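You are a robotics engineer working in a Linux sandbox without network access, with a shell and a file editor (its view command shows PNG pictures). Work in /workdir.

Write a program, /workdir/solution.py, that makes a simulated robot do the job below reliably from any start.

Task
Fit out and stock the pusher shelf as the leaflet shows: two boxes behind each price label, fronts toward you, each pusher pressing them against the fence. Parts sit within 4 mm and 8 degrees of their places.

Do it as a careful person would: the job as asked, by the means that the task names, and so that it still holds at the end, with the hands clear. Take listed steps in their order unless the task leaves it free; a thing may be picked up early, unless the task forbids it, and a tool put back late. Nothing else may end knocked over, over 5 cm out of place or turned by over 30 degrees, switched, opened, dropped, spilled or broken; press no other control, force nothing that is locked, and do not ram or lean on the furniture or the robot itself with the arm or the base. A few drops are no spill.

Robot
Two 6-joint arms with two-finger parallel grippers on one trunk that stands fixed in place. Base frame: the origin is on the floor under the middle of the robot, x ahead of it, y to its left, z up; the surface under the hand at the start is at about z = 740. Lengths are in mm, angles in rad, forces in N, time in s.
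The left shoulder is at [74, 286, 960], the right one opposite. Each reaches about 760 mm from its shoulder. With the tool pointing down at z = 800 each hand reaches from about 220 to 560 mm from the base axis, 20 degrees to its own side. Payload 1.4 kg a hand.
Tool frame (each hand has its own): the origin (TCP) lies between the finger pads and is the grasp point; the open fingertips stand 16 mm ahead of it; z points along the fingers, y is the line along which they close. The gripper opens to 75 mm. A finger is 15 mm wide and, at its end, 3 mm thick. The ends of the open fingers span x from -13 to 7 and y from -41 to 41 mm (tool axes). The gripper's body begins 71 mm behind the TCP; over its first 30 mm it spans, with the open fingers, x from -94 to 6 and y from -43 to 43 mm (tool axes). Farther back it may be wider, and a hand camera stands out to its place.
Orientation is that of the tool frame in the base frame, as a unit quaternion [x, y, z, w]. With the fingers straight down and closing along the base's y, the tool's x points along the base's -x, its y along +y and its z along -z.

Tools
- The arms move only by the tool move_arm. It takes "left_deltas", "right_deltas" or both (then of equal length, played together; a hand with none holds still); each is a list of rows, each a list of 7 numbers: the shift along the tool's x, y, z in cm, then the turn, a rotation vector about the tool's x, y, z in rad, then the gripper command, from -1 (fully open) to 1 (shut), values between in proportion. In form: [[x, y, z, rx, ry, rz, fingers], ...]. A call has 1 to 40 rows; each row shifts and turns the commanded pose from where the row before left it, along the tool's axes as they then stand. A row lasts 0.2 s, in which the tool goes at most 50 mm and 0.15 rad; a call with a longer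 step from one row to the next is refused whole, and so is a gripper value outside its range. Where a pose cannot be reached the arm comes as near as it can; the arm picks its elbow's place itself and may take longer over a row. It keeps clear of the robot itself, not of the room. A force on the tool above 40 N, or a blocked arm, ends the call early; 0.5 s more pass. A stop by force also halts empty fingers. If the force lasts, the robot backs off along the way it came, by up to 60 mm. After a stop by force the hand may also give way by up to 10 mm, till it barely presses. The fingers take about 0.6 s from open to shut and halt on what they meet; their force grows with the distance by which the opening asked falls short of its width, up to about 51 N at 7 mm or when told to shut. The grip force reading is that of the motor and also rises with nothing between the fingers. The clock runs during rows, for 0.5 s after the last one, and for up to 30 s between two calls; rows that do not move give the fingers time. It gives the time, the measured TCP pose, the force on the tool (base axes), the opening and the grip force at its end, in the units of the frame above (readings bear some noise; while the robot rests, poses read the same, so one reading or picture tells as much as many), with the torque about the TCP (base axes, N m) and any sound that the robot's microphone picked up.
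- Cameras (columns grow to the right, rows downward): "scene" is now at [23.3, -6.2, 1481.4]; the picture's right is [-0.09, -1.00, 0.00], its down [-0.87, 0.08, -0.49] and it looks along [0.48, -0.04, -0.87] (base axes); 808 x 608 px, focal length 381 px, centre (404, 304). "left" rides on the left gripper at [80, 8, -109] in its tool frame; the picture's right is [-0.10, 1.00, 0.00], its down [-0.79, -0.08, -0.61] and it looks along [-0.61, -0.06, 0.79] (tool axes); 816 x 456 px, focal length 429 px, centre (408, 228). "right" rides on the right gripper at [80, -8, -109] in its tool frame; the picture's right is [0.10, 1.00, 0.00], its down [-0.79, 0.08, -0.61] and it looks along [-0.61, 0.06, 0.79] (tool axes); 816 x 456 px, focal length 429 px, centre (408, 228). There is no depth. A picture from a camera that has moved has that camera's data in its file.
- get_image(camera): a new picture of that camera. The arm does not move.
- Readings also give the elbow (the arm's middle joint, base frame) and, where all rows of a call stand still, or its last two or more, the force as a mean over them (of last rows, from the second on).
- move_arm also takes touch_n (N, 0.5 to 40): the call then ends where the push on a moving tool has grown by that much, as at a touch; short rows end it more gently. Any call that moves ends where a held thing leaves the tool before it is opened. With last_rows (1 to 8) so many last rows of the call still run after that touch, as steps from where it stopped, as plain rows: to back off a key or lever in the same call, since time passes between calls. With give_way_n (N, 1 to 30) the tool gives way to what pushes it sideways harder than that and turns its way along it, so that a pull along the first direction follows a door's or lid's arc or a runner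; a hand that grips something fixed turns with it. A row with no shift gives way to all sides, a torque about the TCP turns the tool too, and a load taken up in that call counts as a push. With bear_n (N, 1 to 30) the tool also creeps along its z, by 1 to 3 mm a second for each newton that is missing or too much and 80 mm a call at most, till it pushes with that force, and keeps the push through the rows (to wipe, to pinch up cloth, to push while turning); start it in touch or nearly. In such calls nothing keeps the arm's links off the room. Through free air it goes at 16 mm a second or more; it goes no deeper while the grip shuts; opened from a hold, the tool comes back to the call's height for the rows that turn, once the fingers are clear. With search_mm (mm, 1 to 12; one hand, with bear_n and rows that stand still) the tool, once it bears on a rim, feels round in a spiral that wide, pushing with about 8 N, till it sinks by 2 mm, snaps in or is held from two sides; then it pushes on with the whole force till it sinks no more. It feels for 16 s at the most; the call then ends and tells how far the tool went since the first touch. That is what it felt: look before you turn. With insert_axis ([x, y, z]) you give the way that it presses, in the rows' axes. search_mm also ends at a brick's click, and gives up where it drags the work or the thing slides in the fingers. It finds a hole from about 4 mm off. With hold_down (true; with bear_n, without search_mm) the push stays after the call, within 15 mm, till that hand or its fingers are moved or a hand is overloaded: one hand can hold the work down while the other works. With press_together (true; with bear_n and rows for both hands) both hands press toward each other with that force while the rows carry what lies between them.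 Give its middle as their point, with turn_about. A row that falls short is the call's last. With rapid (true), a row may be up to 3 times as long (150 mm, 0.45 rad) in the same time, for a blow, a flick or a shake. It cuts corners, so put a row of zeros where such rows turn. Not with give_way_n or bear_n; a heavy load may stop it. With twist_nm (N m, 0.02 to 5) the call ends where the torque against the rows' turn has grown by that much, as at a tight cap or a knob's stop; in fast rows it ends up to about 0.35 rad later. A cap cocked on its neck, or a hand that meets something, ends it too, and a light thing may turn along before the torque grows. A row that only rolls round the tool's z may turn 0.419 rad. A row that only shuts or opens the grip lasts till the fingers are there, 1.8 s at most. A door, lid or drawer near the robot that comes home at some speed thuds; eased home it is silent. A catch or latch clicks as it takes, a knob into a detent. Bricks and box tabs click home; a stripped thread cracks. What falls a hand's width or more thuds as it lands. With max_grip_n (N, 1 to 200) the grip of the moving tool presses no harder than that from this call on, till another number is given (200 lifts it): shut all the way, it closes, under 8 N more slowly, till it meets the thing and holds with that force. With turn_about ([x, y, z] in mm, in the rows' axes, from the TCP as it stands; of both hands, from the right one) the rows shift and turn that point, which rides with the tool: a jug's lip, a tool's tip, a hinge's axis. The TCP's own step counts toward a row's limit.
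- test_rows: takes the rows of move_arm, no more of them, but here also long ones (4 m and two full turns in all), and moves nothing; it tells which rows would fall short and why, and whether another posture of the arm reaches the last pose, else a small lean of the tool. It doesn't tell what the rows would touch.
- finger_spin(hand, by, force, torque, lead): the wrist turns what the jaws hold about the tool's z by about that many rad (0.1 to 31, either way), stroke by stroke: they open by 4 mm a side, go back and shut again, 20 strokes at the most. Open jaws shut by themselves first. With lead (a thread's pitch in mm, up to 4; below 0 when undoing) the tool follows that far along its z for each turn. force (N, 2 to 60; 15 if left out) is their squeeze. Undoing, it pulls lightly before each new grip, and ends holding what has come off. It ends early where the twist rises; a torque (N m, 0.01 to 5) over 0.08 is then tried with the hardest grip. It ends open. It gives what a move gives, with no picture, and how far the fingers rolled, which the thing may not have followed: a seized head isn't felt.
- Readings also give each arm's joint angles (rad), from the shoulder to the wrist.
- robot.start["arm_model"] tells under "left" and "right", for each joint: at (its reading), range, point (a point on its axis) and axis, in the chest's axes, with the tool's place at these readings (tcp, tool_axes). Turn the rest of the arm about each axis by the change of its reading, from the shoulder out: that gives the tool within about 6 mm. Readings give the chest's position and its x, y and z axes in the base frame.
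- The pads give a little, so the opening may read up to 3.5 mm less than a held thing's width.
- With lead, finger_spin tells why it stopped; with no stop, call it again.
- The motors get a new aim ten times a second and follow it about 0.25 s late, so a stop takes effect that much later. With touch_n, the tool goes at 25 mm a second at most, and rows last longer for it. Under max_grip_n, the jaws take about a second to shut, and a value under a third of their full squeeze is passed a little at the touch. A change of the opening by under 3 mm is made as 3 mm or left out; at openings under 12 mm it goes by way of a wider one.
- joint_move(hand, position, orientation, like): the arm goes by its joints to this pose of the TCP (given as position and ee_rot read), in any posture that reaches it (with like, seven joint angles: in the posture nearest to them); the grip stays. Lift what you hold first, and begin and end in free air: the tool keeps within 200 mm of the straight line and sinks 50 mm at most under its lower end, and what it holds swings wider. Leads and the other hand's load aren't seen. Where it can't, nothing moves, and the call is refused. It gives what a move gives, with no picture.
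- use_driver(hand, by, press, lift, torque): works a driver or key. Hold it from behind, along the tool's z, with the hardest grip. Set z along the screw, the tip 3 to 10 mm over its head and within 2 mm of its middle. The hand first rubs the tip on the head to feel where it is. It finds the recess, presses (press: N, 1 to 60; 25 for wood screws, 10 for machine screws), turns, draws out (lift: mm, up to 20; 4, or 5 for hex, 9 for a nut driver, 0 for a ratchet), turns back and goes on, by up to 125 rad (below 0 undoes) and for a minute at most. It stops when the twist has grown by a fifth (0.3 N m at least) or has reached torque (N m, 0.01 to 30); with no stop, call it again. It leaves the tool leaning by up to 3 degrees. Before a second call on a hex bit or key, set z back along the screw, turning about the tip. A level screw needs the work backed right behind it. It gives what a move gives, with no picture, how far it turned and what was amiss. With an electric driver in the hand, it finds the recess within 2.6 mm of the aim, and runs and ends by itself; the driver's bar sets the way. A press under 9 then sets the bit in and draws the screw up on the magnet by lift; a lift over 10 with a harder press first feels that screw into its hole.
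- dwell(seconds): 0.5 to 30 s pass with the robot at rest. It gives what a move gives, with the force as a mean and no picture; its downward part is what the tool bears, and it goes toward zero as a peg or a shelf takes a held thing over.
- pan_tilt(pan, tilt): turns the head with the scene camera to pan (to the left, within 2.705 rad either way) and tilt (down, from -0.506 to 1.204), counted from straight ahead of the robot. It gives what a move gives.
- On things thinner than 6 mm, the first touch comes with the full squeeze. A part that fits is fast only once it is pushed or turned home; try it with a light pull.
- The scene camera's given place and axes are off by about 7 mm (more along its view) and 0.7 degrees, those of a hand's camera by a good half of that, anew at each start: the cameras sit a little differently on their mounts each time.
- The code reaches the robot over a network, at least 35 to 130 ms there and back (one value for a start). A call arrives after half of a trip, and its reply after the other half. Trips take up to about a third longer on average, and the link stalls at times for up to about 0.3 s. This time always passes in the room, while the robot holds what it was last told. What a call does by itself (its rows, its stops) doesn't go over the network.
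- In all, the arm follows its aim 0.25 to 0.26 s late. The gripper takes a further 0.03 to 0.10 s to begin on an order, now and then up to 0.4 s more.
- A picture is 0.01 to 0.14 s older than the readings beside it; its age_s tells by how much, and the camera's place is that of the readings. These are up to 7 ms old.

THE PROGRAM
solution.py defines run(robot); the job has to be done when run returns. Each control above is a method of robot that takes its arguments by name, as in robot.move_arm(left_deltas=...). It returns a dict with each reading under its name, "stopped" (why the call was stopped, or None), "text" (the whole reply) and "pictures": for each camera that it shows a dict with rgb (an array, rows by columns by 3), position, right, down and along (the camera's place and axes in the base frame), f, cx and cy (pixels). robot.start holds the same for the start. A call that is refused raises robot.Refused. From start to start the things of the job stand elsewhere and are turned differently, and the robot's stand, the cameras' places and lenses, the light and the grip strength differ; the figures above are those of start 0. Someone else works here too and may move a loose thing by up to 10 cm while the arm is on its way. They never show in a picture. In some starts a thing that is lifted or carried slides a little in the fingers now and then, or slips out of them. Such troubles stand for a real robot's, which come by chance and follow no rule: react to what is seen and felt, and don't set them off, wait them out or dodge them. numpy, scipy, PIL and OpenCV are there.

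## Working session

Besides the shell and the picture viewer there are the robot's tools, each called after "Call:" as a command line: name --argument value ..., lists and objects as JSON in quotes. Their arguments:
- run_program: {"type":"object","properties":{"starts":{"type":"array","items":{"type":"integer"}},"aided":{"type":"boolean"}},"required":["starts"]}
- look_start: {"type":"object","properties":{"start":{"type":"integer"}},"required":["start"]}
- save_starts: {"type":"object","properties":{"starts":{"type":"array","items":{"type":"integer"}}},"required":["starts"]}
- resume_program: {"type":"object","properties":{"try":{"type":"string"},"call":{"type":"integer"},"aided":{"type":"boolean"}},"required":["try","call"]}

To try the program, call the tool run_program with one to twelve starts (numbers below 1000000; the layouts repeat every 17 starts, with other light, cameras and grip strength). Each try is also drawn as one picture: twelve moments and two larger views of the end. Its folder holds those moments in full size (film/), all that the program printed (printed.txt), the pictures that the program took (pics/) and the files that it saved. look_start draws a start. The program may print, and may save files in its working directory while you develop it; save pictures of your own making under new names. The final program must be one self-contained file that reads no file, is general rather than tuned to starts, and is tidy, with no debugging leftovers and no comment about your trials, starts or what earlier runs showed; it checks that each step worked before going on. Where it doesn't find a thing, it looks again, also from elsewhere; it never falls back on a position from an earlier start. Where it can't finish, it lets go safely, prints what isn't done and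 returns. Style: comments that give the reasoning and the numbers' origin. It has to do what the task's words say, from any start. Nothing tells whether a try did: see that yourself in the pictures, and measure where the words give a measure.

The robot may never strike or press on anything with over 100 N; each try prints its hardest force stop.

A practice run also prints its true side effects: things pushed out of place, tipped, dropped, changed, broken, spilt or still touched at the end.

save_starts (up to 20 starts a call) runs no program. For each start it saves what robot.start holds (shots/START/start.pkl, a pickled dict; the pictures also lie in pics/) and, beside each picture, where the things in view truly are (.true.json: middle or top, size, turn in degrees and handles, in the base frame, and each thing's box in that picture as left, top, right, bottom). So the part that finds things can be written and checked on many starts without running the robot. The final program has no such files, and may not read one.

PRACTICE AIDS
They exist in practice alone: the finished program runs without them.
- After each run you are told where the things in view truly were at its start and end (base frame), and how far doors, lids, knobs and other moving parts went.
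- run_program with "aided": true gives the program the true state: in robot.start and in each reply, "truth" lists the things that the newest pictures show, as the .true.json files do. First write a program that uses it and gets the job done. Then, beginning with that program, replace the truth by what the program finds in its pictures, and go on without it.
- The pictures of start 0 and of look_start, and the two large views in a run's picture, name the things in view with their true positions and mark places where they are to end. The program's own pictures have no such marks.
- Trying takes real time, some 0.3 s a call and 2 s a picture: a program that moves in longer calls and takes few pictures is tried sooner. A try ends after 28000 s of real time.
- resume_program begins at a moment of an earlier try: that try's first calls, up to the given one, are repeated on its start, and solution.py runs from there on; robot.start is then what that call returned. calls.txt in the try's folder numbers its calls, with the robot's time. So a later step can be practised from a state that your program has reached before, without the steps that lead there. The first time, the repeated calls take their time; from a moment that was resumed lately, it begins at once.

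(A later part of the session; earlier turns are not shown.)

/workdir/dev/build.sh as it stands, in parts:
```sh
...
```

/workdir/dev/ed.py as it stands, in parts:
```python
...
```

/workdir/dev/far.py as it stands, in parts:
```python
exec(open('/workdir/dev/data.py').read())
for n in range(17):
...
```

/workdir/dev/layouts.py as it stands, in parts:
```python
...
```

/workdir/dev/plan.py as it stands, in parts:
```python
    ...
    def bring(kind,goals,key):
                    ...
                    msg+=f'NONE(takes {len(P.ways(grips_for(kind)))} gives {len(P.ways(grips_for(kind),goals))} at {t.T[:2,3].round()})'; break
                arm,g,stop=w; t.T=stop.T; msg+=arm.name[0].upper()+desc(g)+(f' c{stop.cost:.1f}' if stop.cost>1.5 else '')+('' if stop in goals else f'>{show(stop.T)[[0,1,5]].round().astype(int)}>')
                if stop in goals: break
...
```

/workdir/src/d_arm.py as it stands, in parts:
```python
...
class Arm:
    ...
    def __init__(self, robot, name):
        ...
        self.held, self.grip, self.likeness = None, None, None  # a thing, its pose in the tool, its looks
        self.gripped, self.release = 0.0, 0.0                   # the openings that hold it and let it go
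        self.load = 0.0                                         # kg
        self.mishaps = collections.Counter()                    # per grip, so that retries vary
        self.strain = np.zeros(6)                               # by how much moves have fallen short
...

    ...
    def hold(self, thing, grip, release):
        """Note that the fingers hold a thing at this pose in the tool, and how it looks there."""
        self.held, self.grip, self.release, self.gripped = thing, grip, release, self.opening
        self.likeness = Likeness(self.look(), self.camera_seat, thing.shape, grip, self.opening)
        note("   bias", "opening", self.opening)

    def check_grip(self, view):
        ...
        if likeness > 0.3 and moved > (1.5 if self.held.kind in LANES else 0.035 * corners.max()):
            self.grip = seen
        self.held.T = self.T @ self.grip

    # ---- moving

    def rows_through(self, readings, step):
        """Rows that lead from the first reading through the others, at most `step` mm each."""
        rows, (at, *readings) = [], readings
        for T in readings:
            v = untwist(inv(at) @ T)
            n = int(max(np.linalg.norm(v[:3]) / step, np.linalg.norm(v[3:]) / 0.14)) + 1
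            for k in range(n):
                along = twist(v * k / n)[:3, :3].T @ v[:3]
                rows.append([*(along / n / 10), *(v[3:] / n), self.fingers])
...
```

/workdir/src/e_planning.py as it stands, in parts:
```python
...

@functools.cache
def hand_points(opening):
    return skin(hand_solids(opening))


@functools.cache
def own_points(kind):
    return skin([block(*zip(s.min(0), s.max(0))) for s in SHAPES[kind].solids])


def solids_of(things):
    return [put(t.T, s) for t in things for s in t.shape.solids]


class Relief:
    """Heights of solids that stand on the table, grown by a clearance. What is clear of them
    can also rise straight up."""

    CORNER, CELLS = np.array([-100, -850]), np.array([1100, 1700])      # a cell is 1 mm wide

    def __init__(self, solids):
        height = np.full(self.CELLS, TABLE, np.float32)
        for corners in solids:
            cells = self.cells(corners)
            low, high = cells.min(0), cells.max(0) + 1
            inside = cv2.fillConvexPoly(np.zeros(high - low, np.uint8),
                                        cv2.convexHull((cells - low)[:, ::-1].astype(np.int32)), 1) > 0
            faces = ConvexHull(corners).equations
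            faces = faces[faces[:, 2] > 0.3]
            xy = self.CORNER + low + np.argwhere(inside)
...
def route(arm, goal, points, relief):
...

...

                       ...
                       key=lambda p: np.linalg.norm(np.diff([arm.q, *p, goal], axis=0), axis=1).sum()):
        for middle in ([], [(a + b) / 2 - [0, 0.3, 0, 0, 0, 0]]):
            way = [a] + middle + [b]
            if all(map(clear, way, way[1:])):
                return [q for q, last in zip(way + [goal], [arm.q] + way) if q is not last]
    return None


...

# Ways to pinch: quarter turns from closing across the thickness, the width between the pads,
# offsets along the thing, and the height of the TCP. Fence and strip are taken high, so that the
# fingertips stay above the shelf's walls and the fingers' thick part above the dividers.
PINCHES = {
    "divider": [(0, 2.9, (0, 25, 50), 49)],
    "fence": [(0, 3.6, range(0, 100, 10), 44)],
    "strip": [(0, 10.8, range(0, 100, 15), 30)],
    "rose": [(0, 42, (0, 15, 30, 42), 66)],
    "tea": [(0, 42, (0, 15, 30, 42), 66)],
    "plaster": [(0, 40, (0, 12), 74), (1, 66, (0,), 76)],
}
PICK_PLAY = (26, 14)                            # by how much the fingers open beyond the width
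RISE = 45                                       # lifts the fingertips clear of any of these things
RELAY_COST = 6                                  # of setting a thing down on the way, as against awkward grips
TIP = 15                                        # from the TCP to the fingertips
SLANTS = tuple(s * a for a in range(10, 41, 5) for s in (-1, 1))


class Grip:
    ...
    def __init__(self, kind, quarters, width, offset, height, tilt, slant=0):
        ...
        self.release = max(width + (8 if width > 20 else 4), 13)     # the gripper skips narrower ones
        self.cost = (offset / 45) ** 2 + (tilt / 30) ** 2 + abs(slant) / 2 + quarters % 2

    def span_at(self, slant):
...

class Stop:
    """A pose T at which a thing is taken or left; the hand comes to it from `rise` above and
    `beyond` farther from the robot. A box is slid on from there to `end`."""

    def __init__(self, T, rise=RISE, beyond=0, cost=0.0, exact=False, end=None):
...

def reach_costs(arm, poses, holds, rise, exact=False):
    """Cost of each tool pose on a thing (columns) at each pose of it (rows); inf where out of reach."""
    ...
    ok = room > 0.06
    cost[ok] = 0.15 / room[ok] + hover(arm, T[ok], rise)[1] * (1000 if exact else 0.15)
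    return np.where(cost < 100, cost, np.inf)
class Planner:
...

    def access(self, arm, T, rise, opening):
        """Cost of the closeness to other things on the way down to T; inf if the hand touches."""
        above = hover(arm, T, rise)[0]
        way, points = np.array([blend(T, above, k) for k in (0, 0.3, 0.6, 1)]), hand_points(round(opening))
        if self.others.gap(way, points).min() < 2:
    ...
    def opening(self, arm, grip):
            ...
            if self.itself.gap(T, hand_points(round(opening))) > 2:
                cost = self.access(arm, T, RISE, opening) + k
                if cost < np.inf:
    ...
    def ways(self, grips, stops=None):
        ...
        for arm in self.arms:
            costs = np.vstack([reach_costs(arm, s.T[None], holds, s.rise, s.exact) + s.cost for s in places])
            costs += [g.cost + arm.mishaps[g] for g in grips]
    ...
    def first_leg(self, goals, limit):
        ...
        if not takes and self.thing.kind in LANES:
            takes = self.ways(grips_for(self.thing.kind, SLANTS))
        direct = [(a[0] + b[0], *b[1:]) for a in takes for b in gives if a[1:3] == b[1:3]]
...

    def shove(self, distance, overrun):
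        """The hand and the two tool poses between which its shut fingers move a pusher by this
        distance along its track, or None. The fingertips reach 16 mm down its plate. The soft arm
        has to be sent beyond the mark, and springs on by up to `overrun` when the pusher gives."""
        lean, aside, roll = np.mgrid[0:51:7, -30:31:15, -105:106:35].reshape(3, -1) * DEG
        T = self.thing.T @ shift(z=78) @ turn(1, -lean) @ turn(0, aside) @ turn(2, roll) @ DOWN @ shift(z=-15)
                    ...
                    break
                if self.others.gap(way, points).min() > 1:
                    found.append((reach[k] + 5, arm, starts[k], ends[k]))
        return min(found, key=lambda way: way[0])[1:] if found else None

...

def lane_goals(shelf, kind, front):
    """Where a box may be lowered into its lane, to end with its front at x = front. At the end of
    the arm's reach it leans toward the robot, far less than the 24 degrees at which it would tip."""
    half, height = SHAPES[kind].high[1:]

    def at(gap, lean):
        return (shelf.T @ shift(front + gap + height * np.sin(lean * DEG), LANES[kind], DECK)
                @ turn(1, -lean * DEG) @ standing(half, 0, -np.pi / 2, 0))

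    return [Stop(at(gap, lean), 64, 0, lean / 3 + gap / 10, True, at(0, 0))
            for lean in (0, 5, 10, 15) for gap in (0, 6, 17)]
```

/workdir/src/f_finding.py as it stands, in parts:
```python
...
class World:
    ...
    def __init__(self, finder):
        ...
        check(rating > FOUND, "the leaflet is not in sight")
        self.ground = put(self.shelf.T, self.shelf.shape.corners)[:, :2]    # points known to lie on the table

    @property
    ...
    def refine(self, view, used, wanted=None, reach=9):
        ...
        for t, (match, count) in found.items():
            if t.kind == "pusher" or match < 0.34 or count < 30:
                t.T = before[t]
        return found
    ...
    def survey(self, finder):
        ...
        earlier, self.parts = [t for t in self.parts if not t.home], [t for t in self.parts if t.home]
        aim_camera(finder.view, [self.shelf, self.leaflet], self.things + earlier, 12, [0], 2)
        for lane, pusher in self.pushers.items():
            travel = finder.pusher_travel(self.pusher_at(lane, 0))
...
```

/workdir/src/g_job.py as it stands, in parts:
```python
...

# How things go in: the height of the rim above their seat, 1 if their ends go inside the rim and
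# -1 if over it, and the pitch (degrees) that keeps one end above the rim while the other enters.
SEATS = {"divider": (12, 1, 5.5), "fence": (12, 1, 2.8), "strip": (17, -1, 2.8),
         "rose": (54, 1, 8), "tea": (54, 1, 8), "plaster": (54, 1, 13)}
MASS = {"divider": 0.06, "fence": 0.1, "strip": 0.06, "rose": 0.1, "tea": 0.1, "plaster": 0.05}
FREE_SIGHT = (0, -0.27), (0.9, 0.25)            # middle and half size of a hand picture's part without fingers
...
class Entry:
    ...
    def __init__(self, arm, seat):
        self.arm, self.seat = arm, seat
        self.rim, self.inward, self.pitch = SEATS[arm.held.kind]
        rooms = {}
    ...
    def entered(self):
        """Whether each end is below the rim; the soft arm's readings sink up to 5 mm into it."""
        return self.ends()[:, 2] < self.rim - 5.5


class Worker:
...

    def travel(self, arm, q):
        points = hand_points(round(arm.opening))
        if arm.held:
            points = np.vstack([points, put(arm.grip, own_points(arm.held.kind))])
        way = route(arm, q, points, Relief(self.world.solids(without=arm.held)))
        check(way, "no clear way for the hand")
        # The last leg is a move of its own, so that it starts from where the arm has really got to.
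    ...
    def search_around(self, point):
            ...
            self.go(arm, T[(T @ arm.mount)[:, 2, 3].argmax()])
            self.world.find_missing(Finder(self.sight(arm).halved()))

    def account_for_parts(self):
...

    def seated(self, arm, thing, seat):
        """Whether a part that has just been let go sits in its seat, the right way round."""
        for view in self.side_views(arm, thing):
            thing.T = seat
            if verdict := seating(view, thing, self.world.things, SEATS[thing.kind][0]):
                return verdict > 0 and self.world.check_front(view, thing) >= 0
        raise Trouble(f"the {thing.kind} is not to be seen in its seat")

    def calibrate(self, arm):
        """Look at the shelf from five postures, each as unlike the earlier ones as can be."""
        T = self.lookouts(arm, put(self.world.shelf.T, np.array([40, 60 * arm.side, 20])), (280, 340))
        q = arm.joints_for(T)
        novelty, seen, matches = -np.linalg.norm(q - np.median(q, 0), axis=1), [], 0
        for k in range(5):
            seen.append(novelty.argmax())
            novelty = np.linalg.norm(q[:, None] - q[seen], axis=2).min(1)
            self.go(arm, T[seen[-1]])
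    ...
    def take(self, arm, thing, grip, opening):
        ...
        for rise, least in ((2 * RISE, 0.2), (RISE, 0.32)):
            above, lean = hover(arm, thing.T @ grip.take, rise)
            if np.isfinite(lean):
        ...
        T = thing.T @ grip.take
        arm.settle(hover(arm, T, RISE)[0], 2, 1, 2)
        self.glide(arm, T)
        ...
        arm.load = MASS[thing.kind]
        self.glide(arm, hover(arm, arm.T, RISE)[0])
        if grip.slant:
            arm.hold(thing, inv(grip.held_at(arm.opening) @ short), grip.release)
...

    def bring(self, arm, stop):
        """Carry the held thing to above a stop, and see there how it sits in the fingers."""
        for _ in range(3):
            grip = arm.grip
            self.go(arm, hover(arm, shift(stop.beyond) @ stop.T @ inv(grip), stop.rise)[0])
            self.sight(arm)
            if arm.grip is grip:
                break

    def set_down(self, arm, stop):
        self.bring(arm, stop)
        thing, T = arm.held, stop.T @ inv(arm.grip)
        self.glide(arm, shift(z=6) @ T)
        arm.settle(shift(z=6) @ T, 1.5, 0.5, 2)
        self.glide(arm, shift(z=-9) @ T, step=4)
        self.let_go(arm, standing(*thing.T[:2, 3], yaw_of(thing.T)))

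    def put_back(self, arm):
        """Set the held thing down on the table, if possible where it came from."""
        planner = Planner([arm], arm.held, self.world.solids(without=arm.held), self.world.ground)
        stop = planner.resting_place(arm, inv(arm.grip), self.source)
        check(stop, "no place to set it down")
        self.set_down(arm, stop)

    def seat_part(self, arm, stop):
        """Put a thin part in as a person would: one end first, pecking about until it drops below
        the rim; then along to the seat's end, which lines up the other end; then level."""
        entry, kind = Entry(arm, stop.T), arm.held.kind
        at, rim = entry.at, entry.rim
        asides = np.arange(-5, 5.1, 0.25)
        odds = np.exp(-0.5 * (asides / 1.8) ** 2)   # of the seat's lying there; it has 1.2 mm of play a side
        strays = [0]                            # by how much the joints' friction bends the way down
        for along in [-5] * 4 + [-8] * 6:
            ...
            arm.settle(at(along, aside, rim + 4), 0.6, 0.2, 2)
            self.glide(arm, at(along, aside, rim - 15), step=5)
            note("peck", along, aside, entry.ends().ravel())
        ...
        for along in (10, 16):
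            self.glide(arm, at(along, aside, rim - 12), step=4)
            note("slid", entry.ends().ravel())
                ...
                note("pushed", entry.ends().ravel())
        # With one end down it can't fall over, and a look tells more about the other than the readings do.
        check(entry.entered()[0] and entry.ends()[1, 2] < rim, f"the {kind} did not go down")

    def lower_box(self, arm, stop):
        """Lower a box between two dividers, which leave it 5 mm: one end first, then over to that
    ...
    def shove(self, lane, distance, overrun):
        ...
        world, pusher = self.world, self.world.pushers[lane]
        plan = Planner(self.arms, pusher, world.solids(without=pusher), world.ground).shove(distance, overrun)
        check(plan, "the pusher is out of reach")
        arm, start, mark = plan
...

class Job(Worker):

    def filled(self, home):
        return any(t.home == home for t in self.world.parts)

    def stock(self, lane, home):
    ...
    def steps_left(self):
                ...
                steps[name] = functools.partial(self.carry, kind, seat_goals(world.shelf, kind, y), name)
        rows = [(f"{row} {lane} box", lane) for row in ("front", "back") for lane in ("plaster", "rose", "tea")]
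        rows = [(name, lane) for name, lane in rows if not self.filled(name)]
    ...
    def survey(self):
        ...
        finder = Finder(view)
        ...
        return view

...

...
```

```bash
cd /workdir; cat > /tmp/e1.py <<'E'
exec(open('dev/ed.py').read())
# head camera, pinned parts
sub('f_finding.py','''        self.ground = put(self.shelf.T, self.shelf.shape.corners)[:, :2]    # points known to lie on the table
''','''        self.ground = put(self.shelf.T, self.shelf.shape.corners)[:, :2]    # points known to lie on the table
''')
sub('f_finding.py','''            if t.kind == "pusher" or match < 0.34 or count < 30:
''','''            # What sits in a seat or on a track is better known from that than from a picture.
            if t.kind == "pusher" or (t.home and t.kind not in LANES) or match < 0.34 or count < 30:
''')
sub('f_finding.py','''        aim_camera(finder.view, [self.shelf, self.leaflet], self.things + earlier, 12, [0], 2)
''','')
sub('g_job.py','''        view.hidden = view.cover(STAND[:1]''','''        view.T, view.C = view.given @ self.head_error, spread(2, 0.2) if self.world else view.C
        view.hidden = view.cover(STAND[:1]''')
sub('g_job.py','''        self.world.survey(finder)
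        return view
''','''        self.world.survey(finder)
        self.head_error = inv(view.given) @ view.T
        return view
''')
sub('g_job.py','''class Job(Worker):

''','''class Job(Worker):

    head_error = pose()                         # the head camera's true pose in its given one

''')
# grips
between('e_planning.py','# Ways to pinch:','PICK_PLAY =','''# Ways to pinch: quarter turns from closing across the thickness, the width between the pads,
# offsets along the thing, and the height of the TCP. Fence and strip are taken high, so that the
# fingertips stay above the shelf's walls and the fingers' thick part above the dividers.
# A 200 g soap box swings in the fingers unless it is held over its middle.
PINCHES = {
    "divider": [(0, 2.9, (0, 25, 50), 49)],
    "fence": [(0, 3.6, range(0, 100, 10), 44)],
    "strip": [(0, 10.8, range(0, 100, 15), 30)],
    "rose": [(0, 42, (0,), 66)],
    "tea": [(0, 42, (0,), 66)],
    "plaster": [(0, 40, (0, 12), 74), (1, 66, (0,), 76)],
}
''')
sub('e_planning.py','''SLANTS = tuple(s * a for a in range(10, 41, 5) for s in (-1, 1))
''','')
sub('e_planning.py','''        self.cost = (offset / 45) ** 2 + (tilt / 30) ** 2 + abs(slant) / 2 + quarters % 2
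''','''        self.cost = (offset / (12 if kind in LANES else 45)) ** 2 + (tilt / 30) ** 2 + abs(slant) / 4 + quarters % 2
''')
between('e_planning.py','@functools.cache\ndef grips_for','class Stop:','''@functools.cache
def grips_for(kind, awkward=False):
    """Awkward grips, slanted or off the middle, only serve to bring a box to a better place."""
    slants, shares = ((0, 10, 15, 20, 25, 30, 35, 40), (0.35, 0.7)) if awkward else ((0,), ())

    def both_ways(values):
        return sorted({s * v for v in values for s in (-1, 1)})

    return [Grip(kind, quarters + half, width, offset, height, tilt, slant)
            for quarters, width, offsets, height in PINCHES[kind] for half in (0, 2)
            for offset in both_ways([*offsets, *np.multiply(shares, SHAPES[kind].high[quarters])])
            for tilt in (-30, -25, -20, -10, 0, 10, 20, 30, 40, 50) for slant in both_ways(slants)]


def hover(arm, T, rise, astride=False):
    """Tool poses above T, and the lean (degrees) that they need to stay in reach, or inf.
    Fingers that are astride a thing have to come and go in the plane of their pads."""
    leans = np.array([0, 6, 12, 18])
    T = T[..., None, :, :]
    up = [0, 0, 1] - astride * T[..., :3, 1] * T[..., 2:3, 1]
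    up *= rise / np.linalg.norm(up, axis=-1, keepdims=True)
    above = pose(T[..., :3, 3] + up, (turn(1, -leans * DEG) @ T)[..., :3, :3])
    reached = arm.room(above) > 0.05
    first = reached.argmax(-1)
    return (np.take_along_axis(above, first[..., None, None, None], -3)[..., 0, :, :],
            np.where(reached.any(-1), leans[first], np.inf))


''')
sub('e_planning.py','''    """A pose T at which a thing is taken or left; the hand comes to it from `rise` above and
    `beyond` farther from the robot. A box is slid on from there to `end`."""
''','''    """A pose T at which a thing is left; the hand comes to it from `rise` above and `beyond`
    farther from the robot. A box is slid on from there to `end`."""
''')
sub('e_planning.py','''def reach_costs(arm, poses, holds, rise, exact=False):''','''def reach_costs(arm, poses, holds, rise, exact=False, astride=False):''')
sub('e_planning.py','''hover(arm, T[ok], rise)[1] * (1000 if exact else 0.15)''','''hover(arm, T[ok], rise, astride)[1] * (1000 if exact else 0.15)''')
sub('e_planning.py','''    def access(self, arm, T, rise, opening):
        """Cost of the closeness to other things on the way down to T; inf if the hand touches."""
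        above = hover(arm, T, rise)[0]
''','''    def access(self, arm, T, rise, opening, astride=False):
        """Cost of the closeness to other things on the way down to T; inf if the hand touches."""
        above = hover(arm, T, rise, astride)[0]
''')
sub('e_planning.py','cost = self.access(arm, T, RISE, opening) + k','cost = self.access(arm, T, RISE, opening, True) + k')
sub('e_planning.py','reach_costs(arm, s.T[None], holds, s.rise, s.exact) + s.cost','reach_costs(arm, s.T[None], holds, s.rise, s.exact, not stops) + s.cost')
sub('e_planning.py','grips_for(self.thing.kind, SLANTS)','grips_for(self.thing.kind, awkward=True)')
sub('e_planning.py','''        for middle in ([], [(a + b) / 2 - [0, 0.3, 0, 0, 0, 0]]):
            way = [a] + middle + [b]
            if all(map(clear, way, way[1:])):
''','''        # Half way it may pass higher, or farther from the stand, where a long thing has room to turn.
        half = (a + b) / 2
        outward = solve_joints(arm.side, shift(x=100) @ links(arm.side, half)[3])
        for middle in ([], [half - [0, 0.3, 0, 0, 0, 0]], [outward]):
            way = [a] + middle + [b]
            if joint_room(np.array(way)).min() > -0.02 and all(map(clear, way, way[1:])):
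''')
sub('g_job.py','''            above, lean = hover(arm, thing.T @ grip.take, rise)''','''            above, lean = hover(arm, thing.T @ grip.take, rise, astride=True)''')
sub('g_job.py','''        arm.settle(hover(arm, T, RISE)[0], 2, 1, 2)''','''        arm.settle(hover(arm, T, RISE, astride=True)[0], 2, 1, 2)''')
sub('g_job.py','''        self.glide(arm, hover(arm, arm.T, RISE)[0])
        if grip.slant:''','''        self.glide(arm, hover(arm, arm.T, RISE, astride=True)[0])
        if grip.slant:''')
E
python3 /tmp/e1.py; grep -n "MASS" src/*.py
```

```text
src/g_job.py:11:MASS = {"divider": 0.06, "fence": 0.1, "strip": 0.06, "rose": 0.1, "tea": 0.1, "plaster": 0.05}
src/g_job.py:223:        arm.load = MASS[thing.kind]
```

```bash
cd /workdir; cat > /tmp/e2.py <<'E'
exec(open('dev/ed.py').read())
sub('e_planning.py','# A 200 g soap box swings','# A soap box swings')
sub('d_arm.py','''        self.gripped, self.release = 0.0, 0.0                   # the openings that hold it and let it go
''','''        self.gripped, self.release = 0.0, 0.0                   # the openings that hold it and let it go
        self.swung = False                                      # whether it hangs loosely in the fingers
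''')
sub('d_arm.py','''        self.held, self.grip, self.release, self.gripped = thing, grip, release, self.opening
''','''        self.held, self.grip, self.release, self.gripped, self.swung = thing, grip, release, self.opening, False
''')
sub('d_arm.py','''            self.grip = seen
        self.held.T = self.T @ self.grip
''','''            self.grip = seen
        self.swung |= likeness < 0.3 or abs(self.turned()) > 12 * DEG
        self.held.T = self.T @ self.grip

    def turned(self):
        """The angle by which the held thing has turned between the pads."""
        return untwist(self.grip @ inv(self.likeness.grip))[4]

    def tool_for(self, T):
        """The tool's pose that leaves the held thing at T. One that hangs loosely turns back by
        itself as it is set down."""
        return T @ inv(turn(1, -self.turned() * self.swung) @ self.grip)
''')
between('g_job.py','    def bring(self','    def seat_part','''    def bring(self, arm, stop):
        """Carry the held thing to above a stop, and see there how it sits in the fingers."""
        for _ in range(3):
            grip = arm.grip
            self.go(arm, hover(arm, arm.tool_for(shift(stop.beyond) @ stop.T), stop.rise + RISE * arm.swung)[0])
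            self.sight(arm)
            if arm.grip is grip or arm.swung:
                break

    def set_down(self, arm, stop):
        self.bring(arm, stop)
        T = arm.tool_for(stop.T)
        self.glide(arm, shift(z=6) @ T, step=10)
        arm.settle(shift(z=6) @ T, 1.5, 0.5, 2)
        self.glide(arm, shift(z=-9) @ T, step=4)
        rest = arm.T @ inv(T) @ stop.T
        self.let_go(arm, standing(*rest[:2, 3], yaw_of(rest)))

    def put_back(self, arm):
        """Set the held thing down on the table, if possible where it came from."""
        planner = Planner([arm], arm.held, self.world.solids(without=arm.held), self.world.ground)
        stop = planner.resting_place(arm, arm.tool_for(pose()), self.source)
        check(stop, "no place to set it down")
        self.set_down(arm, stop)

    def put_below(self, arm):
        """The last resort: lower the held thing onto whatever lies below it."""
        thing, relief = arm.held, Relief(self.world.solids(without=arm.held))
        arm.move(shift(z=-relief.gap(arm.T, self.outline(arm))) @ arm.T, step=8)
        self.let_go(arm, standing(*thing.T[:2, 3], yaw_of(thing.T)))

''')
sub('g_job.py','''    def travel(self, arm, q):
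        points = hand_points(round(arm.opening))
        if arm.held:
            points = np.vstack([points, put(arm.grip, own_points(arm.held.kind))])
        way = route(arm, q, points, Relief(self.world.solids(without=arm.held)))
''','''    def outline(self, arm):
        """Points on the hand and on what it holds, in the tool's axes."""
        points = hand_points(round(arm.opening))
        return np.vstack([points, put(arm.grip, own_points(arm.held.kind))]) if arm.held else points

    def travel(self, arm, q):
        way = route(arm, q, self.outline(arm), Relief(self.world.solids(without=arm.held)))
''')
# entries
sub('g_job.py','''# How things go in: the height of the rim above their seat, 1 if their ends go inside the rim and
# -1 if over it, and the pitch (degrees) that keeps one end above the rim while the other enters.
SEATS = {"divider": (12, 1, 5.5), "fence": (12, 1, 2.8), "strip": (17, -1, 2.8),
         "rose": (54, 1, 8), "tea": (54, 1, 8), "plaster": (54, 1, 13)}
''','''# How things go in: the height of the rim above their seat, the height below which an end is surely
# in (the soft arm's readings sink up to 6 mm into what they press on), 1 if the ends go inside the
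# rim and -1 if over it, and the pitch (degrees) that keeps one end above the rim as the other enters.
SEATS = {"divider": (12, 6.5, 1, 5.5), "fence": (12, 6.5, 1, 2.8), "strip": (17, 7.5, -1, 3.2),
         "rose": (54, 48.5, 1, 8), "tea": (54, 48.5, 1, 8), "plaster": (54, 48.5, 1, 13)}
''')
sub('g_job.py','self.rim, self.inward, self.pitch = SEATS','self.rim, self.within, self.inward, self.pitch = SEATS')
sub('g_job.py','''        """Whether each end is below the rim; the soft arm's readings sink up to 5 mm into it."""
        return self.ends()[:, 2] < self.rim - 5.5
''','''        """Whether each end is below the rim."""
        return self.ends()[:, 2] < self.within
''')
sub('g_job.py','self.glide(arm, at(along, aside, rim - 15), step=5)','self.glide(arm, at(along, aside, min(rim - 15, -1)), step=5)')
sub('g_job.py','self.glide(arm, at(along, aside, rim - 12), step=4)','self.glide(arm, at(along, aside, min(rim - 12, 2)), step=4)')
sub('g_job.py','''        # With one end down it can't fall over, and a look tells more about the other than the readings do.
        check(entry.entered()[0] and entry.ends()[1, 2] < rim, f"the {kind} did not go down")
''','''        # With one end in a slot it can't fall over, and a look tells more about the other end than
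        # the readings do. The strip would fall off its rib, so it has to be in with both.
        _, asides, ups = entry.ends().T
        inside = entry.entered()[0] and ups[1] < rim if entry.inward > 0 else entry.entered().all() and abs(asides.mean()) < 4.5
        check(inside, f"the {kind} did not go down")
''')
sub('g_job.py','''            self.sight(arm)
            note("peck", off - 8''','''            self.watch(arm)
            note("peck", off - 8''')
sub('g_job.py','''                self.sight(arm)
                note("levelled"''','''                self.watch(arm)
                note("levelled"''')
sub('g_job.py','''    def lower_box(self, arm, stop):''','''    def watch(self, arm):
        """Look at the held thing. To make up for a wide swing, the hand would have to lean onto its neighbours."""
        self.sight(arm)
        check(not arm.swung, f"the {arm.held.kind} has swung round in the fingers")

    def lower_box(self, arm, stop):''')
sub('g_job.py','''                self.bring(arm, stop)
                (self.lower_box''','''                self.bring(arm, stop)
                check(not arm.swung, f"the {kind} has swung round in the fingers")
                (self.lower_box''')
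# seated
between('g_job.py','    def seated(self','    def calibrate','''    def seated(self, arm, thing, seat):
        """Whether a part that has just been let go sits in its seat, the right way round."""
        shown = False
        for view in self.side_views(arm, thing):
            thing.T, shown = seat, shown or view.found[thing][0] > 0.5
            if verdict := seating(view, thing, self.world.things, SEATS[thing.kind][0]):
                return verdict > 0 and self.world.check_front(view, thing) >= 0
        if not shown:
            thing.home, thing.inspected = None, False
            raise Trouble(f"the {thing.kind} is not to be seen in its seat")
        return True

''')
sub('g_job.py','''    def recover(self):
        """Put back what a hand holds, and lift the hands clear."""
        for arm in self.arms:
            if arm.held:
                arm.relax()
                arm.move(hover(arm, arm.T, RISE)[0])
                self.put_back(arm)
''','''    def recover(self, last):
        """Put back what a hand holds, and lift the hands clear."""
        for arm in self.arms:
            if arm.held and last:
                self.put_below(arm)
            elif arm.held:
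                arm.relax()
                arm.move(hover(arm, arm.T, RISE)[0])
                self.put_back(arm)
''')
sub('g_job.py','''        for k in range(4):
            try:
                self.recover() if k else action()''','''        for k in range(5):
            try:
                self.recover(k == 4) if k else action()''')
# release
sub('g_job.py','''        plan = Planner(self.arms, pusher, world.solids(without=pusher), world.ground).shove(distance, overrun)
''','''        fixed = Relief(STAND + solids_of(t for t in world.things if t is not pusher and t not in world.boxes_in(lane)))
        plan = Planner(self.arms, pusher, world.solids(without=pusher), world.ground).shove(distance, overrun, fixed)
''')
sub('e_planning.py','''    def shove(self, distance, overrun):
        """The hand and the two tool poses between which its shut fingers move a pusher by this
        distance along its track, or None. The fingertips reach 16 mm down its plate. The soft arm
        has to be sent beyond the mark, and springs on by up to `overrun` when the pusher gives."""
''','''    def shove(self, distance, overrun, fixed):
        """The hand and the two tool poses between which its shut fingers move a pusher by this
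        distance along its track, or None. The fingertips reach 16 mm down its plate. The soft arm
        has to be sent beyond the mark, and springs on by up to `overrun` when the pusher gives.
        `fixed` is the relief without the boxes that go along with the pusher."""
''')
sub('e_planning.py','''                if self.others.gap(way, points).min() > 1:
                    found.append((reach[k] + 5, arm, starts[k], ends[k]))
''','''                if self.others.gap(way[0], points) > 1 and fixed.gap(way, points).min() > 1:
                    touching = (self.others.gap(way, points) < 1).sum()
                    found.append((reach[k] + 5 + touching, arm, starts[k], ends[k]))
''')
E
python3 /tmp/e2.py; dev/build.sh dev/log.py; cat > dev/plansim.py <<'E'
"""Planner-level run of the whole job on the true layouts; optional random displacement seed."""
exec(open('/workdir/dev/data.py').read())
import time
def desc(g): return f"s{g.T[0,3]:.0f}t{g.tilt}{'W' if g.width==66 else ''}{f'sl{g.slant}' if g.slant else ''}"
def sim(n,seed):
    rng=np.random.default_rng(seed*100+n)
    shelf,ps,parts=truth_world(n); F=standing(*rng.uniform(-6,6,2),rng.uniform(-1,1)*DEG,0) if seed else pose()
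    w=World.__new__(World); w.shelf,w.pushers,w.parts=shelf,dict(zip(LANES,ps)),parts; w.leaflet=true_leaflet(layout(n),shelf)
    for t in w.things: t.T=F@t.T
    w.ground=put(shelf.T,shelf.shape.corners)[:,:2]
    for t in parts: w.note_ground(t)
    job=Job(FakeRobot(n)); job.world=w; out=[]; t0=time.time()
    for a in job.arms: a.q=PARK
    def goto(arm,T,what):
        q=T if len(T)==6 else arm.joints_for(T)
        if not route(arm,q,job.outline(arm),Relief(w.solids(without=arm.held))): out.append('NOROUTE-'+what)
        arm.q=q
    def carry(kind,goals,home):
        planner,arm,grip,stop=job.plan([t for t in w.parts if t.kind==kind and not t.home],goals); t=planner.thing
        arm.opening=planner.opening(arm,grip)[0]
        if kind in LANES or stop not in goals: out.append(kind[:2]+arm.name[0].upper()+desc(grip)+(f'c{stop.cost:.1f}' if stop.cost>1.5 else '')+('' if stop in goals else '>'))
        for rise in(2*RISE,RISE):
            above,lean=hover(arm,t.T@grip.take,rise,True)
            if np.isfinite(lean): goto(arm,above,'take')
        arm.held,arm.grip,arm.opening=t,inv(grip.T),grip.width
        goto(arm,hover(arm,shift(stop.beyond)@stop.T@grip.T,stop.rise)[0],'bring')
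        arm.held,arm.opening=None,grip.release; t.T=stop.T
        if stop in goals:
            t.home=home
            if kind in LANES:
                T=stop.end if arm.room(shift(z=10)@stop.end@grip.T)>0.05 else stop.T
                m=put(T,t.shape.low*[0,1,0])+(t.shape.high[1]+rng.uniform(0,3))*shelf.T[:3,0]; t.T=standing(*m[:2],yaw_of(T),TABLE+DECK)
        arm.q=arm.joints_for(hover(arm,stop.T@grip.T,RISE)[0]); goto(arm,PARK,'park')
    def shove(lane,d,over):
        p=w.pushers[lane]; fixed=Relief(STAND+solids_of(t for t in w.things if t is not p and t not in w.boxes_in(lane)))
        plan=Planner(job.arms,p,w.solids(without=p),w.ground).shove(d,over,fixed); check(plan,'pusher')
        arm,a,b=plan; arm.opening=0; goto(arm,hover(arm,a,35)[0],'shove')
        if d<0: out.append(f"[{(inv(shelf.T)@w.boxes_in(lane)[0].T)[0,3]:.0f} {np.degrees(np.arcsin(a[0,2])):.0f}]")
        p.T=w.pusher_at(lane,PUSHER_LOCK if d>0 else stocked_travel(lane)); w.close_up(lane); goto(arm,PARK,'park')
    job.carry,job.shove,job.release=carry,shove,lambda lane:shove(lane,-18,-20)
    for k in range(40):
        steps=job.steps_left()
        if not steps: break
        name,step=next(iter(steps.items()))
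        try: step()
        except Trouble as e: out.append(f'FAIL {name}: {e}'); break
    print(n,SH[n],k,round(time.time()-t0),*out,flush=True)
for n in map(int,sys.argv[2:]): sim(n,int(sys.argv[1]))
E
(OMP_NUM_THREADS=1 timeout 560 python3 dev/plansim.py 1 0 1 2 3 4 5 6 7 8 > /tmp/p1.txt 2>&1 &) ; OMP_NUM_THREADS=1 timeout 560 python3 dev/plansim.py 1 9 10 11 12 13 14 15 16 > /tmp/p2.txt 2>&1; sleep 5; cat /tmp/p1.txt /tmp/p2.txt
```

```text
0 (456, -50) 21 27 plLs0t0> plRs0t0 roLs0t10 teLs0t30 plLs0t20> plRs0t10 roLs0t-20c1.7 teLs0t10sl20> teRs0t-10 [68 12] [66 12] [62 14]
1 (506, 100) 22 28 diRs0t0> plLs0t10> plRs0t30 roLs0t0 teLs0t-10 plLs0t30W> plRs0t-25c3.9 roLs0t0c3.9 teLs0t-10sl-20> teLs0t-10c3.9 [85 18] [89 18] [86 35]
2 (406, 50) 20 29 plLs0t0> plRs0t0 roLs0t0 teLs0t0 plLs0t10> plRs0t10 roLs0t-20c1.7 teLs0t10 [66 0] [67 7] [63 -0]
3 (456, -50) 22 33 stRs-30t20> plLs0t0> plRs0t0 roLs0t10 teLs0t20c3.3 plLs0t10> plRs0t0 roLs0t-10 teLs0t-10sl15> teRs0t-10 [67 12] [79 14] [63 7]
4 (456, 0) 21 29 diRs0t0> plLs0t40 roLs0t0 teLs0t20 plLs0t0> plRs0t20 roLs0t-10 teLs0t0sl-10> teRs0t30c2.3 [65 12] [67 12] [62 14]
5 (506, 50) 18 25 diRs0t0> stRs0t10> plLs0t0> plRs0t20 roLs0t0 teLs0t-10 plLs0t40W> plRs0t-20c2.3 roLs0t0c3.9 FAIL back tea box: none is within reach
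6 (456, -100) 22 29 plLs0t0> plRs0t10 roLs0t20 teLs0t20> teRs0t0 plLs0t30W> plRs0t0 roLs0t-30c1.7 teLs0t0sl10> teRs0t20 [66 20] [64 14] [62 7]
9 (406, 0) 22 31 diRs0t0> stRs0t0> plLs0t30 roLs0t-10 teLs0t10 plLs0t0> plRs0t0 roLs0t-10 teLs0t-20> teRs0t20 [66 7] [65 7] [61 7]
10 (506, -100) 19 30 plLs0t10> plRs0t0 roRs0t40 teLs0t0> teRs0t10 plLs0t10> plRs0t-20c2.3 roLs0t-20c6.7 teLs0t0sl-20> teRs0t10c5.6 FAIL release the rose pusher: pusher
11 (506, 50) 19 24 diRs0t0> plLs0t40c1.7 roLs0t0 teLs0t20c1.7 plLs0t0> plRs0t-30 roLs0t-10c2.3 teLs0t40> teLs0t30c6.7 [68 20] FAIL release the tea pusher: pusher
12 (406, 0) 21 24 diRs0t0> stRs0t0> plLs0t30 roLs0t0 teLs0t10 plLs0t0> plRs0t0 roLs0t0 teLs0t20 [64 7] [65 7] [62 7]
13 (356, -50) 20 23 plLs0t0> plRs0t0 roLs0t0 teLs0t10 plLs0t-20W> plRs0t0 roLs0t0 teLs0t20 [64 -0] [66 0] [63 0]
14 (456, 100) 22 30 diRs0t0> plLs0t0> plRs0t10 roLs0t0 teLs0t0 plLs0t20> plRs0t-10 roLs0t-20c1.7 teLs0t10sl25> teLs0t-10 [66 7] [67 12] [63 12]
15 (406, 50) 22 28 diRs0t0> stRs0t0> plLs0t0> plRs0t0 roLs0t-10 teLs0t0 plLs0t10> plRs0t10 roLs0t0 teLs0t20 [64 0] [64 6] [64 7]
16 (506, 0) 17 22 diRs0t10> plLs0t10> plRs0t10 roLs0t-10 teLs0t30 plLs0t30> plRs0t-20c2.3 roLs0t-10c2.3 FAIL back tea box: none is within reach
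```

```bash
cd /workdir; cat /tmp/p1.txt | tail -2; python3 - <<'E'
s=open('/workdir/dev/plansim.py').read()
s=s.replace("except Trouble as e: out.append(f'FAIL {name}: {e}'); break","except Trouble as e: out.append(f'FAIL {name}: {e}'); pickle.dump(dict(shelf=shelf.T,leaflet=w.leaflet.T,ground=w.ground,pushers={k:p.T for k,p in w.pushers.items()},parts=[(t.kind,t.T,t.home,True) for t in w.parts]),open(f'/tmp/fail{n}.pkl','wb')); break")
open('/workdir/dev/plansim.py','w').write(s)
E
(OMP_NUM_THREADS=1 python3 dev/plansim.py 1 5 10 > /tmp/p1.txt 2>&1 &) ; OMP_NUM_THREADS=1 python3 dev/plansim.py 1 11 16 >/dev/null; sleep 8; cat > /tmp/t4.py <<'E'
exec(open('/workdir/dev/data.py').read())
for n in (5,16,10,11):
    w,d=load_world(f'/tmp/fail{n}.pkl'); arms=[Arm(FakeRobot(n),k) for k in SIDE]
    print(n,[(t.kind,(inv(w.shelf.T)@t.T)[0,3].round(1)) for t in w.parts if t.kind in LANES])
    if n in (5,16):
        t=[t for t in w.parts if not t.home][0]; P=Planner(arms,t,w.solids(without=t),w.ground)
        front=max(put(inv(w.shelf.T)@b.T,b.shape.corners)[:,0].max() for b in w.boxes_in('tea'))+14
        goals=lane_goals(w.shelf,'tea',front); G=grips_for('tea')
        print('takes',len(P.ways(grips_for('tea',True))),'gives',len(P.ways(G,goals)),front)
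        for s in goals[::3]:
            for a in arms:
                T=s.T@np.array([g.T for g in G]); r=a.room(T); r2=a.room(shift(z=64)@T); k=np.minimum(r,r2).argmax()
                print('  ',round(s.cost,1),a.name,G[k].tilt,round(yaw_of(G[k].T)/DEG),r[k].round(2),r2[k].round(2),P.leaving(a,G[k],s))
E
OMP_NUM_THREADS=1 python3 /tmp/t4.py
```

```text
7 (506, 0) 18 28 diRs0t10> stRs0t0> plLs0t0> plRs0t10 roLs0t10 teLs0t30c1.7 plLs0t20W> plRs0t-20c2.3 roLs0t-30c3.4 FAIL back tea box: none is within reach
8 (406, -50) 19 20 plLs0t40 roLs0t-10c1.7 teLs0t20 plLs0t10> plRs0t0 roLs0t10 teLs0t30c2.3 [66 7] [64 0] [62 0]
5 [('rose', np.float64(7.8)), ('rose', np.float64(85.6)), ('tea', np.float64(7.2)), ('tea', np.float64(164.0)), ('plaster', np.float64(7.1)), ('plaster', np.float64(63.8))]
takes 200 gives 0 42.218048708139925
   0.0 left 50 180 0.2 -0.26 inf
   0.0 right 50 0 0.07 -0.32 inf
   1.7 left 50 180 0.41 0.22 inf
   1.7 right 50 0 0.32 0.1 inf
   3.3 left 50 180 0.58 0.43 inf
   3.3 right 50 0 0.49 0.34 inf
   5.0 left 50 180 0.72 0.59 inf
   5.0 right 50 0 0.63 0.51 inf
16 [('rose', np.float64(8.1)), ('rose', np.float64(65.8)), ('tea', np.float64(8.4)), ('tea', np.float64(209.0)), ('plaster', np.float64(8.5)), ('plaster', np.float64(63.4))]
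takes 166 gives 0 43.39498945161165
   0.0 left 50 180 0.21 -0.15 inf
   0.0 right 50 0 0.23 -0.11 inf
   1.7 left 50 180 0.41 0.23 inf
   1.7 right 50 0 0.43 0.25 inf
   3.3 left 50 180 0.57 0.42 inf
   3.3 right 50 0 0.59 0.45 inf
   5.0 left 50 180 0.7 0.58 inf
   5.0 right 50 0 0.73 0.61 inf
10 [('rose', np.float64(7.3)), ('rose', np.float64(103.7)), ('tea', np.float64(9.2)), ('tea', np.float64(92.7)), ('plaster', np.float64(7.1)), ('plaster', np.float64(61.3))]
11 [('rose', np.float64(45.6)), ('rose', np.float64(3.6)), ('tea', np.float64(6.9)), ('tea', np.float64(101.9)), ('plaster', np.float64(64.0)), ('plaster', np.float64(7.6))]
```

```bash
cd /workdir; cat > /tmp/e3.py <<'E'
exec(open('dev/ed.py').read())
between('e_planning.py','def lane_goals',None,'''def lane_goals(shelf, kind, front):
    """Where a box may be lowered into its lane, to end with its front at x = front. At the end of
    the arm's reach it leans toward the robot, far less than the 24 degrees at which it would tip.
    It then ends farther back, where it is in the way of the finger that frees the pusher."""
    half, height = SHAPES[kind].high[1:]

    def at(back, lean):
        return shelf.T @ shift(front + back, LANES[kind], DECK) @ turn(1, -lean * DEG) @ standing(half, 0, -np.pi / 2, 0)

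    places = [(gap + height * np.sin(lean * DEG), lean) for lean in (0, 4, 8, 12, 15) for gap in (0, 4, 9, 17)]
    return [Stop(at(back, lean), 64, 0, (back / 10) ** 2 + lean / 6, True, at(0, 0)) for back, lean in places]
''')
sub('g_job.py','''for lane in ("plaster", "rose", "tea")]''','''for lane in ("tea", "plaster", "rose")]''')
E
python3 /tmp/e3.py; dev/build.sh dev/log.py
python3 - <<'E'
s=open('/workdir/dev/plansim.py').read()
s=s.replace("""        name,step=next(iter(steps.items()))
        try: step()
""","""        try:
            for name,step in steps.items():
                try: step(); break
                except Trouble:
                    out.append('SKIP')
                    if 'box' not in name or 'rose' in name: raise
""")
open('/workdir/dev/plansim.py','w').write(s)
E
cat > dev/ps.sh <<'E'
#!/bin/bash
# ps.sh seed layouts...
s=$1; shift; printf '%s\n' "$@" | OMP_NUM_THREADS=1 xargs -P2 -n1 python3 /workdir/dev/plansim.py $s 2>&1 | sort -n
E
chmod +x dev/ps.sh; dev/ps.sh 1 $(seq 0 16)
```

```text
0 (456, -50) 21 27 teLs0t30 plLs0t0> plRs0t0 roLs0t10 teLs0t0sl-20> teRs0t20 plLs0t20> plRs0t10 roLs0t-10 [66 12] [65 12] [65 14]
1 (506, 100) 22 34 diRs0t0> teLs0t-10 plLs0t10> plRs0t30 roLs0t0 teLs0t30sl20> teLs0t40c5.5 plLs0t30W> plRs0t-30c6.0 roLs0t10c3.7 [84 18] [67 27] [83 35]
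2 (406, 50) 20 31 teLs0t0 plLs0t0> plRs0t0 roLs0t0 teLs0t10 plLs0t10> plRs0t0 roLs0t0 [67 0] [66 7] [63 -0]
3 (456, -50) 22 35 stRs-30t20> teRs0t40 plLs0t0> plRs0t0 roLs0t10 teLs0t30sl-15> teRs0t-10 plLs0t10> plRs0t0 roLs0t-10 [65 12] [66 14] [64 7]
4 (456, 0) 22 35 diRs0t0> teLs0t20 plLs0t20> plRs0t0 roLs0t0 teLs0t0sl-10> teRs0t30 plLs0t0> plRs0t10 roLs0t0 [67 12] [65 12] [62 14]
5 (506, 50) 23 36 diRs0t0> stRs0t10> teLs0t-10 plLs0t0> plRs0t20 roLs0t0 teLs0t10sl25> teLs0t40c8.8 plLs0t40W> plRs12t-30 roLs0t0c3.7 [80 18] [93 24] [62 19]
6 (456, -100) 22 39 teLs0t20> teRs0t0 plLs0t0> plRs0t10 roLs0t20 teLs0t0sl10> teRs0t20 plLs0t30W> plRs0t0 roLs0t-25c2.9 [64 20] [65 14] [63 7]
7 (506, 0) 23 38 diRs0t10> stRs0t0> teLs0t30 plLs0t0> plRs0t10 roLs0t10 teLs0t-30sl20> teRs0t40c8.8 plLs0t20W> plRs0t-20c3.0 roLs0t-10c5.5 [84 18] [92 24] [64 18]
8 (406, -50) 20 33 teLs0t20 plLs0t10> plRs0t0 roLs0t-10 teLs0t30c1.6 plLs0t0> plRs0t0 roLs0t10 [64 7] [65 0] [63 0]
9 (406, 0) 21 41 diRs0t0> stRs0t0> teLs0t10 plLs0t30 roLs0t0 teLs0t40 plLs0t0> plRs0t0 roLs0t-10 [65 7] [64 7] [63 7]
10 (506, -100) 22 37 teLs0t0> teRs0t10 plLs0t10> plRs0t0 roRs0t30 teLs0t10sl-20> teRs0t40c5.5 plLs0t0> plRs0t10c4.1 roLs0t-30c13.6 [100 24] [64 18] [79 30]
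11 (506, 50) 21 32 diRs0t0> teLs0t20 plLs0t0> plRs0t20 roLs0t0 teLs0t40c8.8 plLs0t0> plRs12t-30 roLs0t-10c1.6 [64 20] [93 24] [65 18]
12 (406, 0) 21 34 diRs0t0> stRs0t0> teLs0t10 plLs0t30 roLs0t0 teLs0t20 plLs0t0> plRs0t0 roLs0t0 [65 7] [65 7] [61 7]
13 (356, -50) 20 34 teLs0t10 plLs0t0> plRs0t0 roLs0t0 teLs0t20 plLs0t-20W> plRs0t0 roLs0t0 [66 -0] [66 0] [61 0]
14 (456, 100) 22 37 diRs0t0> teLs0t0 plLs0t0> plRs0t10 roLs0t0 teLs0t10sl25> teLs0t-10 plLs0t20> plRs0t30 roLs0t0 [67 7] [66 12] [63 12]
15 (406, 50) 22 37 diRs0t0> stRs0t0> teLs0t0 plLs0t0> plRs0t0 roLs0t-10 teLs0t20 plLs0t10> plRs0t10 roLs0t0 [64 0] [67 6] [61 7]
16 (506, 0) 22 31 diRs0t10> teLs0t30 plLs0t10> plRs0t10 roLs0t10 teLs0t10sl30> teRs0t40c8.8 plLs0t30> plRs0t-20c3.0 roLs0t-10c1.6 [65 28] [92 23] [63 18]
```

```bash
cd /workdir; cat > /tmp/e4.py <<'E'
exec(open('dev/ed.py').read())
between('g_job.py','    def steps_left(self):','    def survey(self):','''    def stages_left(self):
        """What the leaflet shows and is not done yet, stage by stage: the names of each stage's
        steps, and what does them. Within a stage the order is free."""
        world = self.world

        def fitting(kind, seats):
            return {name: functools.partial(self.carry, kind, seat_goals(world.shelf, kind, y), name)
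                    for name, y in seats.items() if not self.filled(name)}

        # The middle lane comes first, while the hand can still lean over the outer ones.
        rows = [{f"{row} {lane} box": functools.partial(self.stock, lane, f"{row} {lane} box")
                 for lane in ("tea", "plaster", "rose") if not self.filled(f"{row} {lane} box")}
                for row in ("front", "back")]
        unfilled = [lane for lane in LANES if len(world.boxes_in(lane)) < 2]
        locks = {f"lock the {lane} pusher": functools.partial(self.shove, lane, PUSHER_LOCK + 2 - world.travel(lane), 4)
                 for lane in unfilled if world.travel(lane) < PUSHER_LOCK - 6}
        releases = {f"release the {lane} pusher": functools.partial(self.release, lane)
                    for lane in LANES if lane in unfilled or world.travel(lane) > stocked_travel(lane) + 4}
        stages = [fitting("divider", {f"divider {k + 1}": y for k, y in enumerate(POCKET_YS)}),
                  fitting("fence", {"fence": 0}), fitting("strip", {"price strip": 0}), locks, *rows, releases]
        return list(filter(None, stages))

''')
between('g_job.py','    def work(self):',None,'''    def work(self):
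        """Each round looks afresh and takes a step of the first stage that is not done, so one that
        has failed is tried again. One that keeps failing lets the others of its stage go first."""
        self.find_shelf()
        tries = collections.Counter()
        while max(tries.values(), default=0) < 12 and not any(arm.held for arm in self.arms):
            if not self.attempt("looking round", self.look_round):
                tries["looking round"] += 4
            elif stages := self.stages_left():
                name = min(stages[0], key=lambda name: tries[name] // 5)
                note("STEP", name)
                tries[name] += 1
                self.attempt(name, stages[0][name])
            else:
                return


def run(robot):
    job = Job(robot)
    try:
        job.work()
        job.park(job.arms)
    except (Trouble, robot.Refused) as trouble:
        print(f"Stopped: {trouble}")
    left = [name for stage in job.stages_left() for name in stage] if job.world else ["everything"]
    print("Not done: " + ", ".join(left) if left else "The shelf is fitted out and stocked.")
''')
E
python3 /tmp/e4.py; sed -i 's/steps=job.steps_left()/steps=(job.stages_left() or [{}])[0]/' dev/plansim.py; dev/build.sh dev/log.py; OMP_NUM_THREADS=1 python3 /tmp/t2.py 2>&1 | sed -n '18,20p'; dev/ps.sh 2 15 5
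```

```text
9.217009859677892 [ 309.3 -143.4  740.     0.     0.   -67.5]
[ 0.77  0.38  2.09  0.76  1.57 -0.72] [0.41 0.37 2.1  0.76 1.57 1.62]
[array([ 0.77, -0.07,  2.09,  0.76,  1.57, -0.72]), array([0.44, 0.37, 1.71, 0.83, 1.54, 0.31]), array([0.41, 0.17, 2.1 , 0.76, 1.57, 1.62]), array([0.41, 0.37, 2.1 , 0.76, 1.57, 1.62])]
5 (506, 50) 23 30 diRs0t0> stRs0t10> teLs0t20 plLs0t0> plRs0t20 roLs0t0 teLs0t10sl25> teLs0t40c8.8 plLs0t30W> plRs12t-30c1.7 roLs0t0c3.7 [80 20] [91 24] [61 27]
15 (406, 50) 22 35 diRs0t0> stRs0t0> teLs0t0 plLs0t0> plRs0t0 roLs0t-10 teLs0t20 plLs0t10> plRs0t10 roLs0t0 [65 7] [67 7] [63 7]
```

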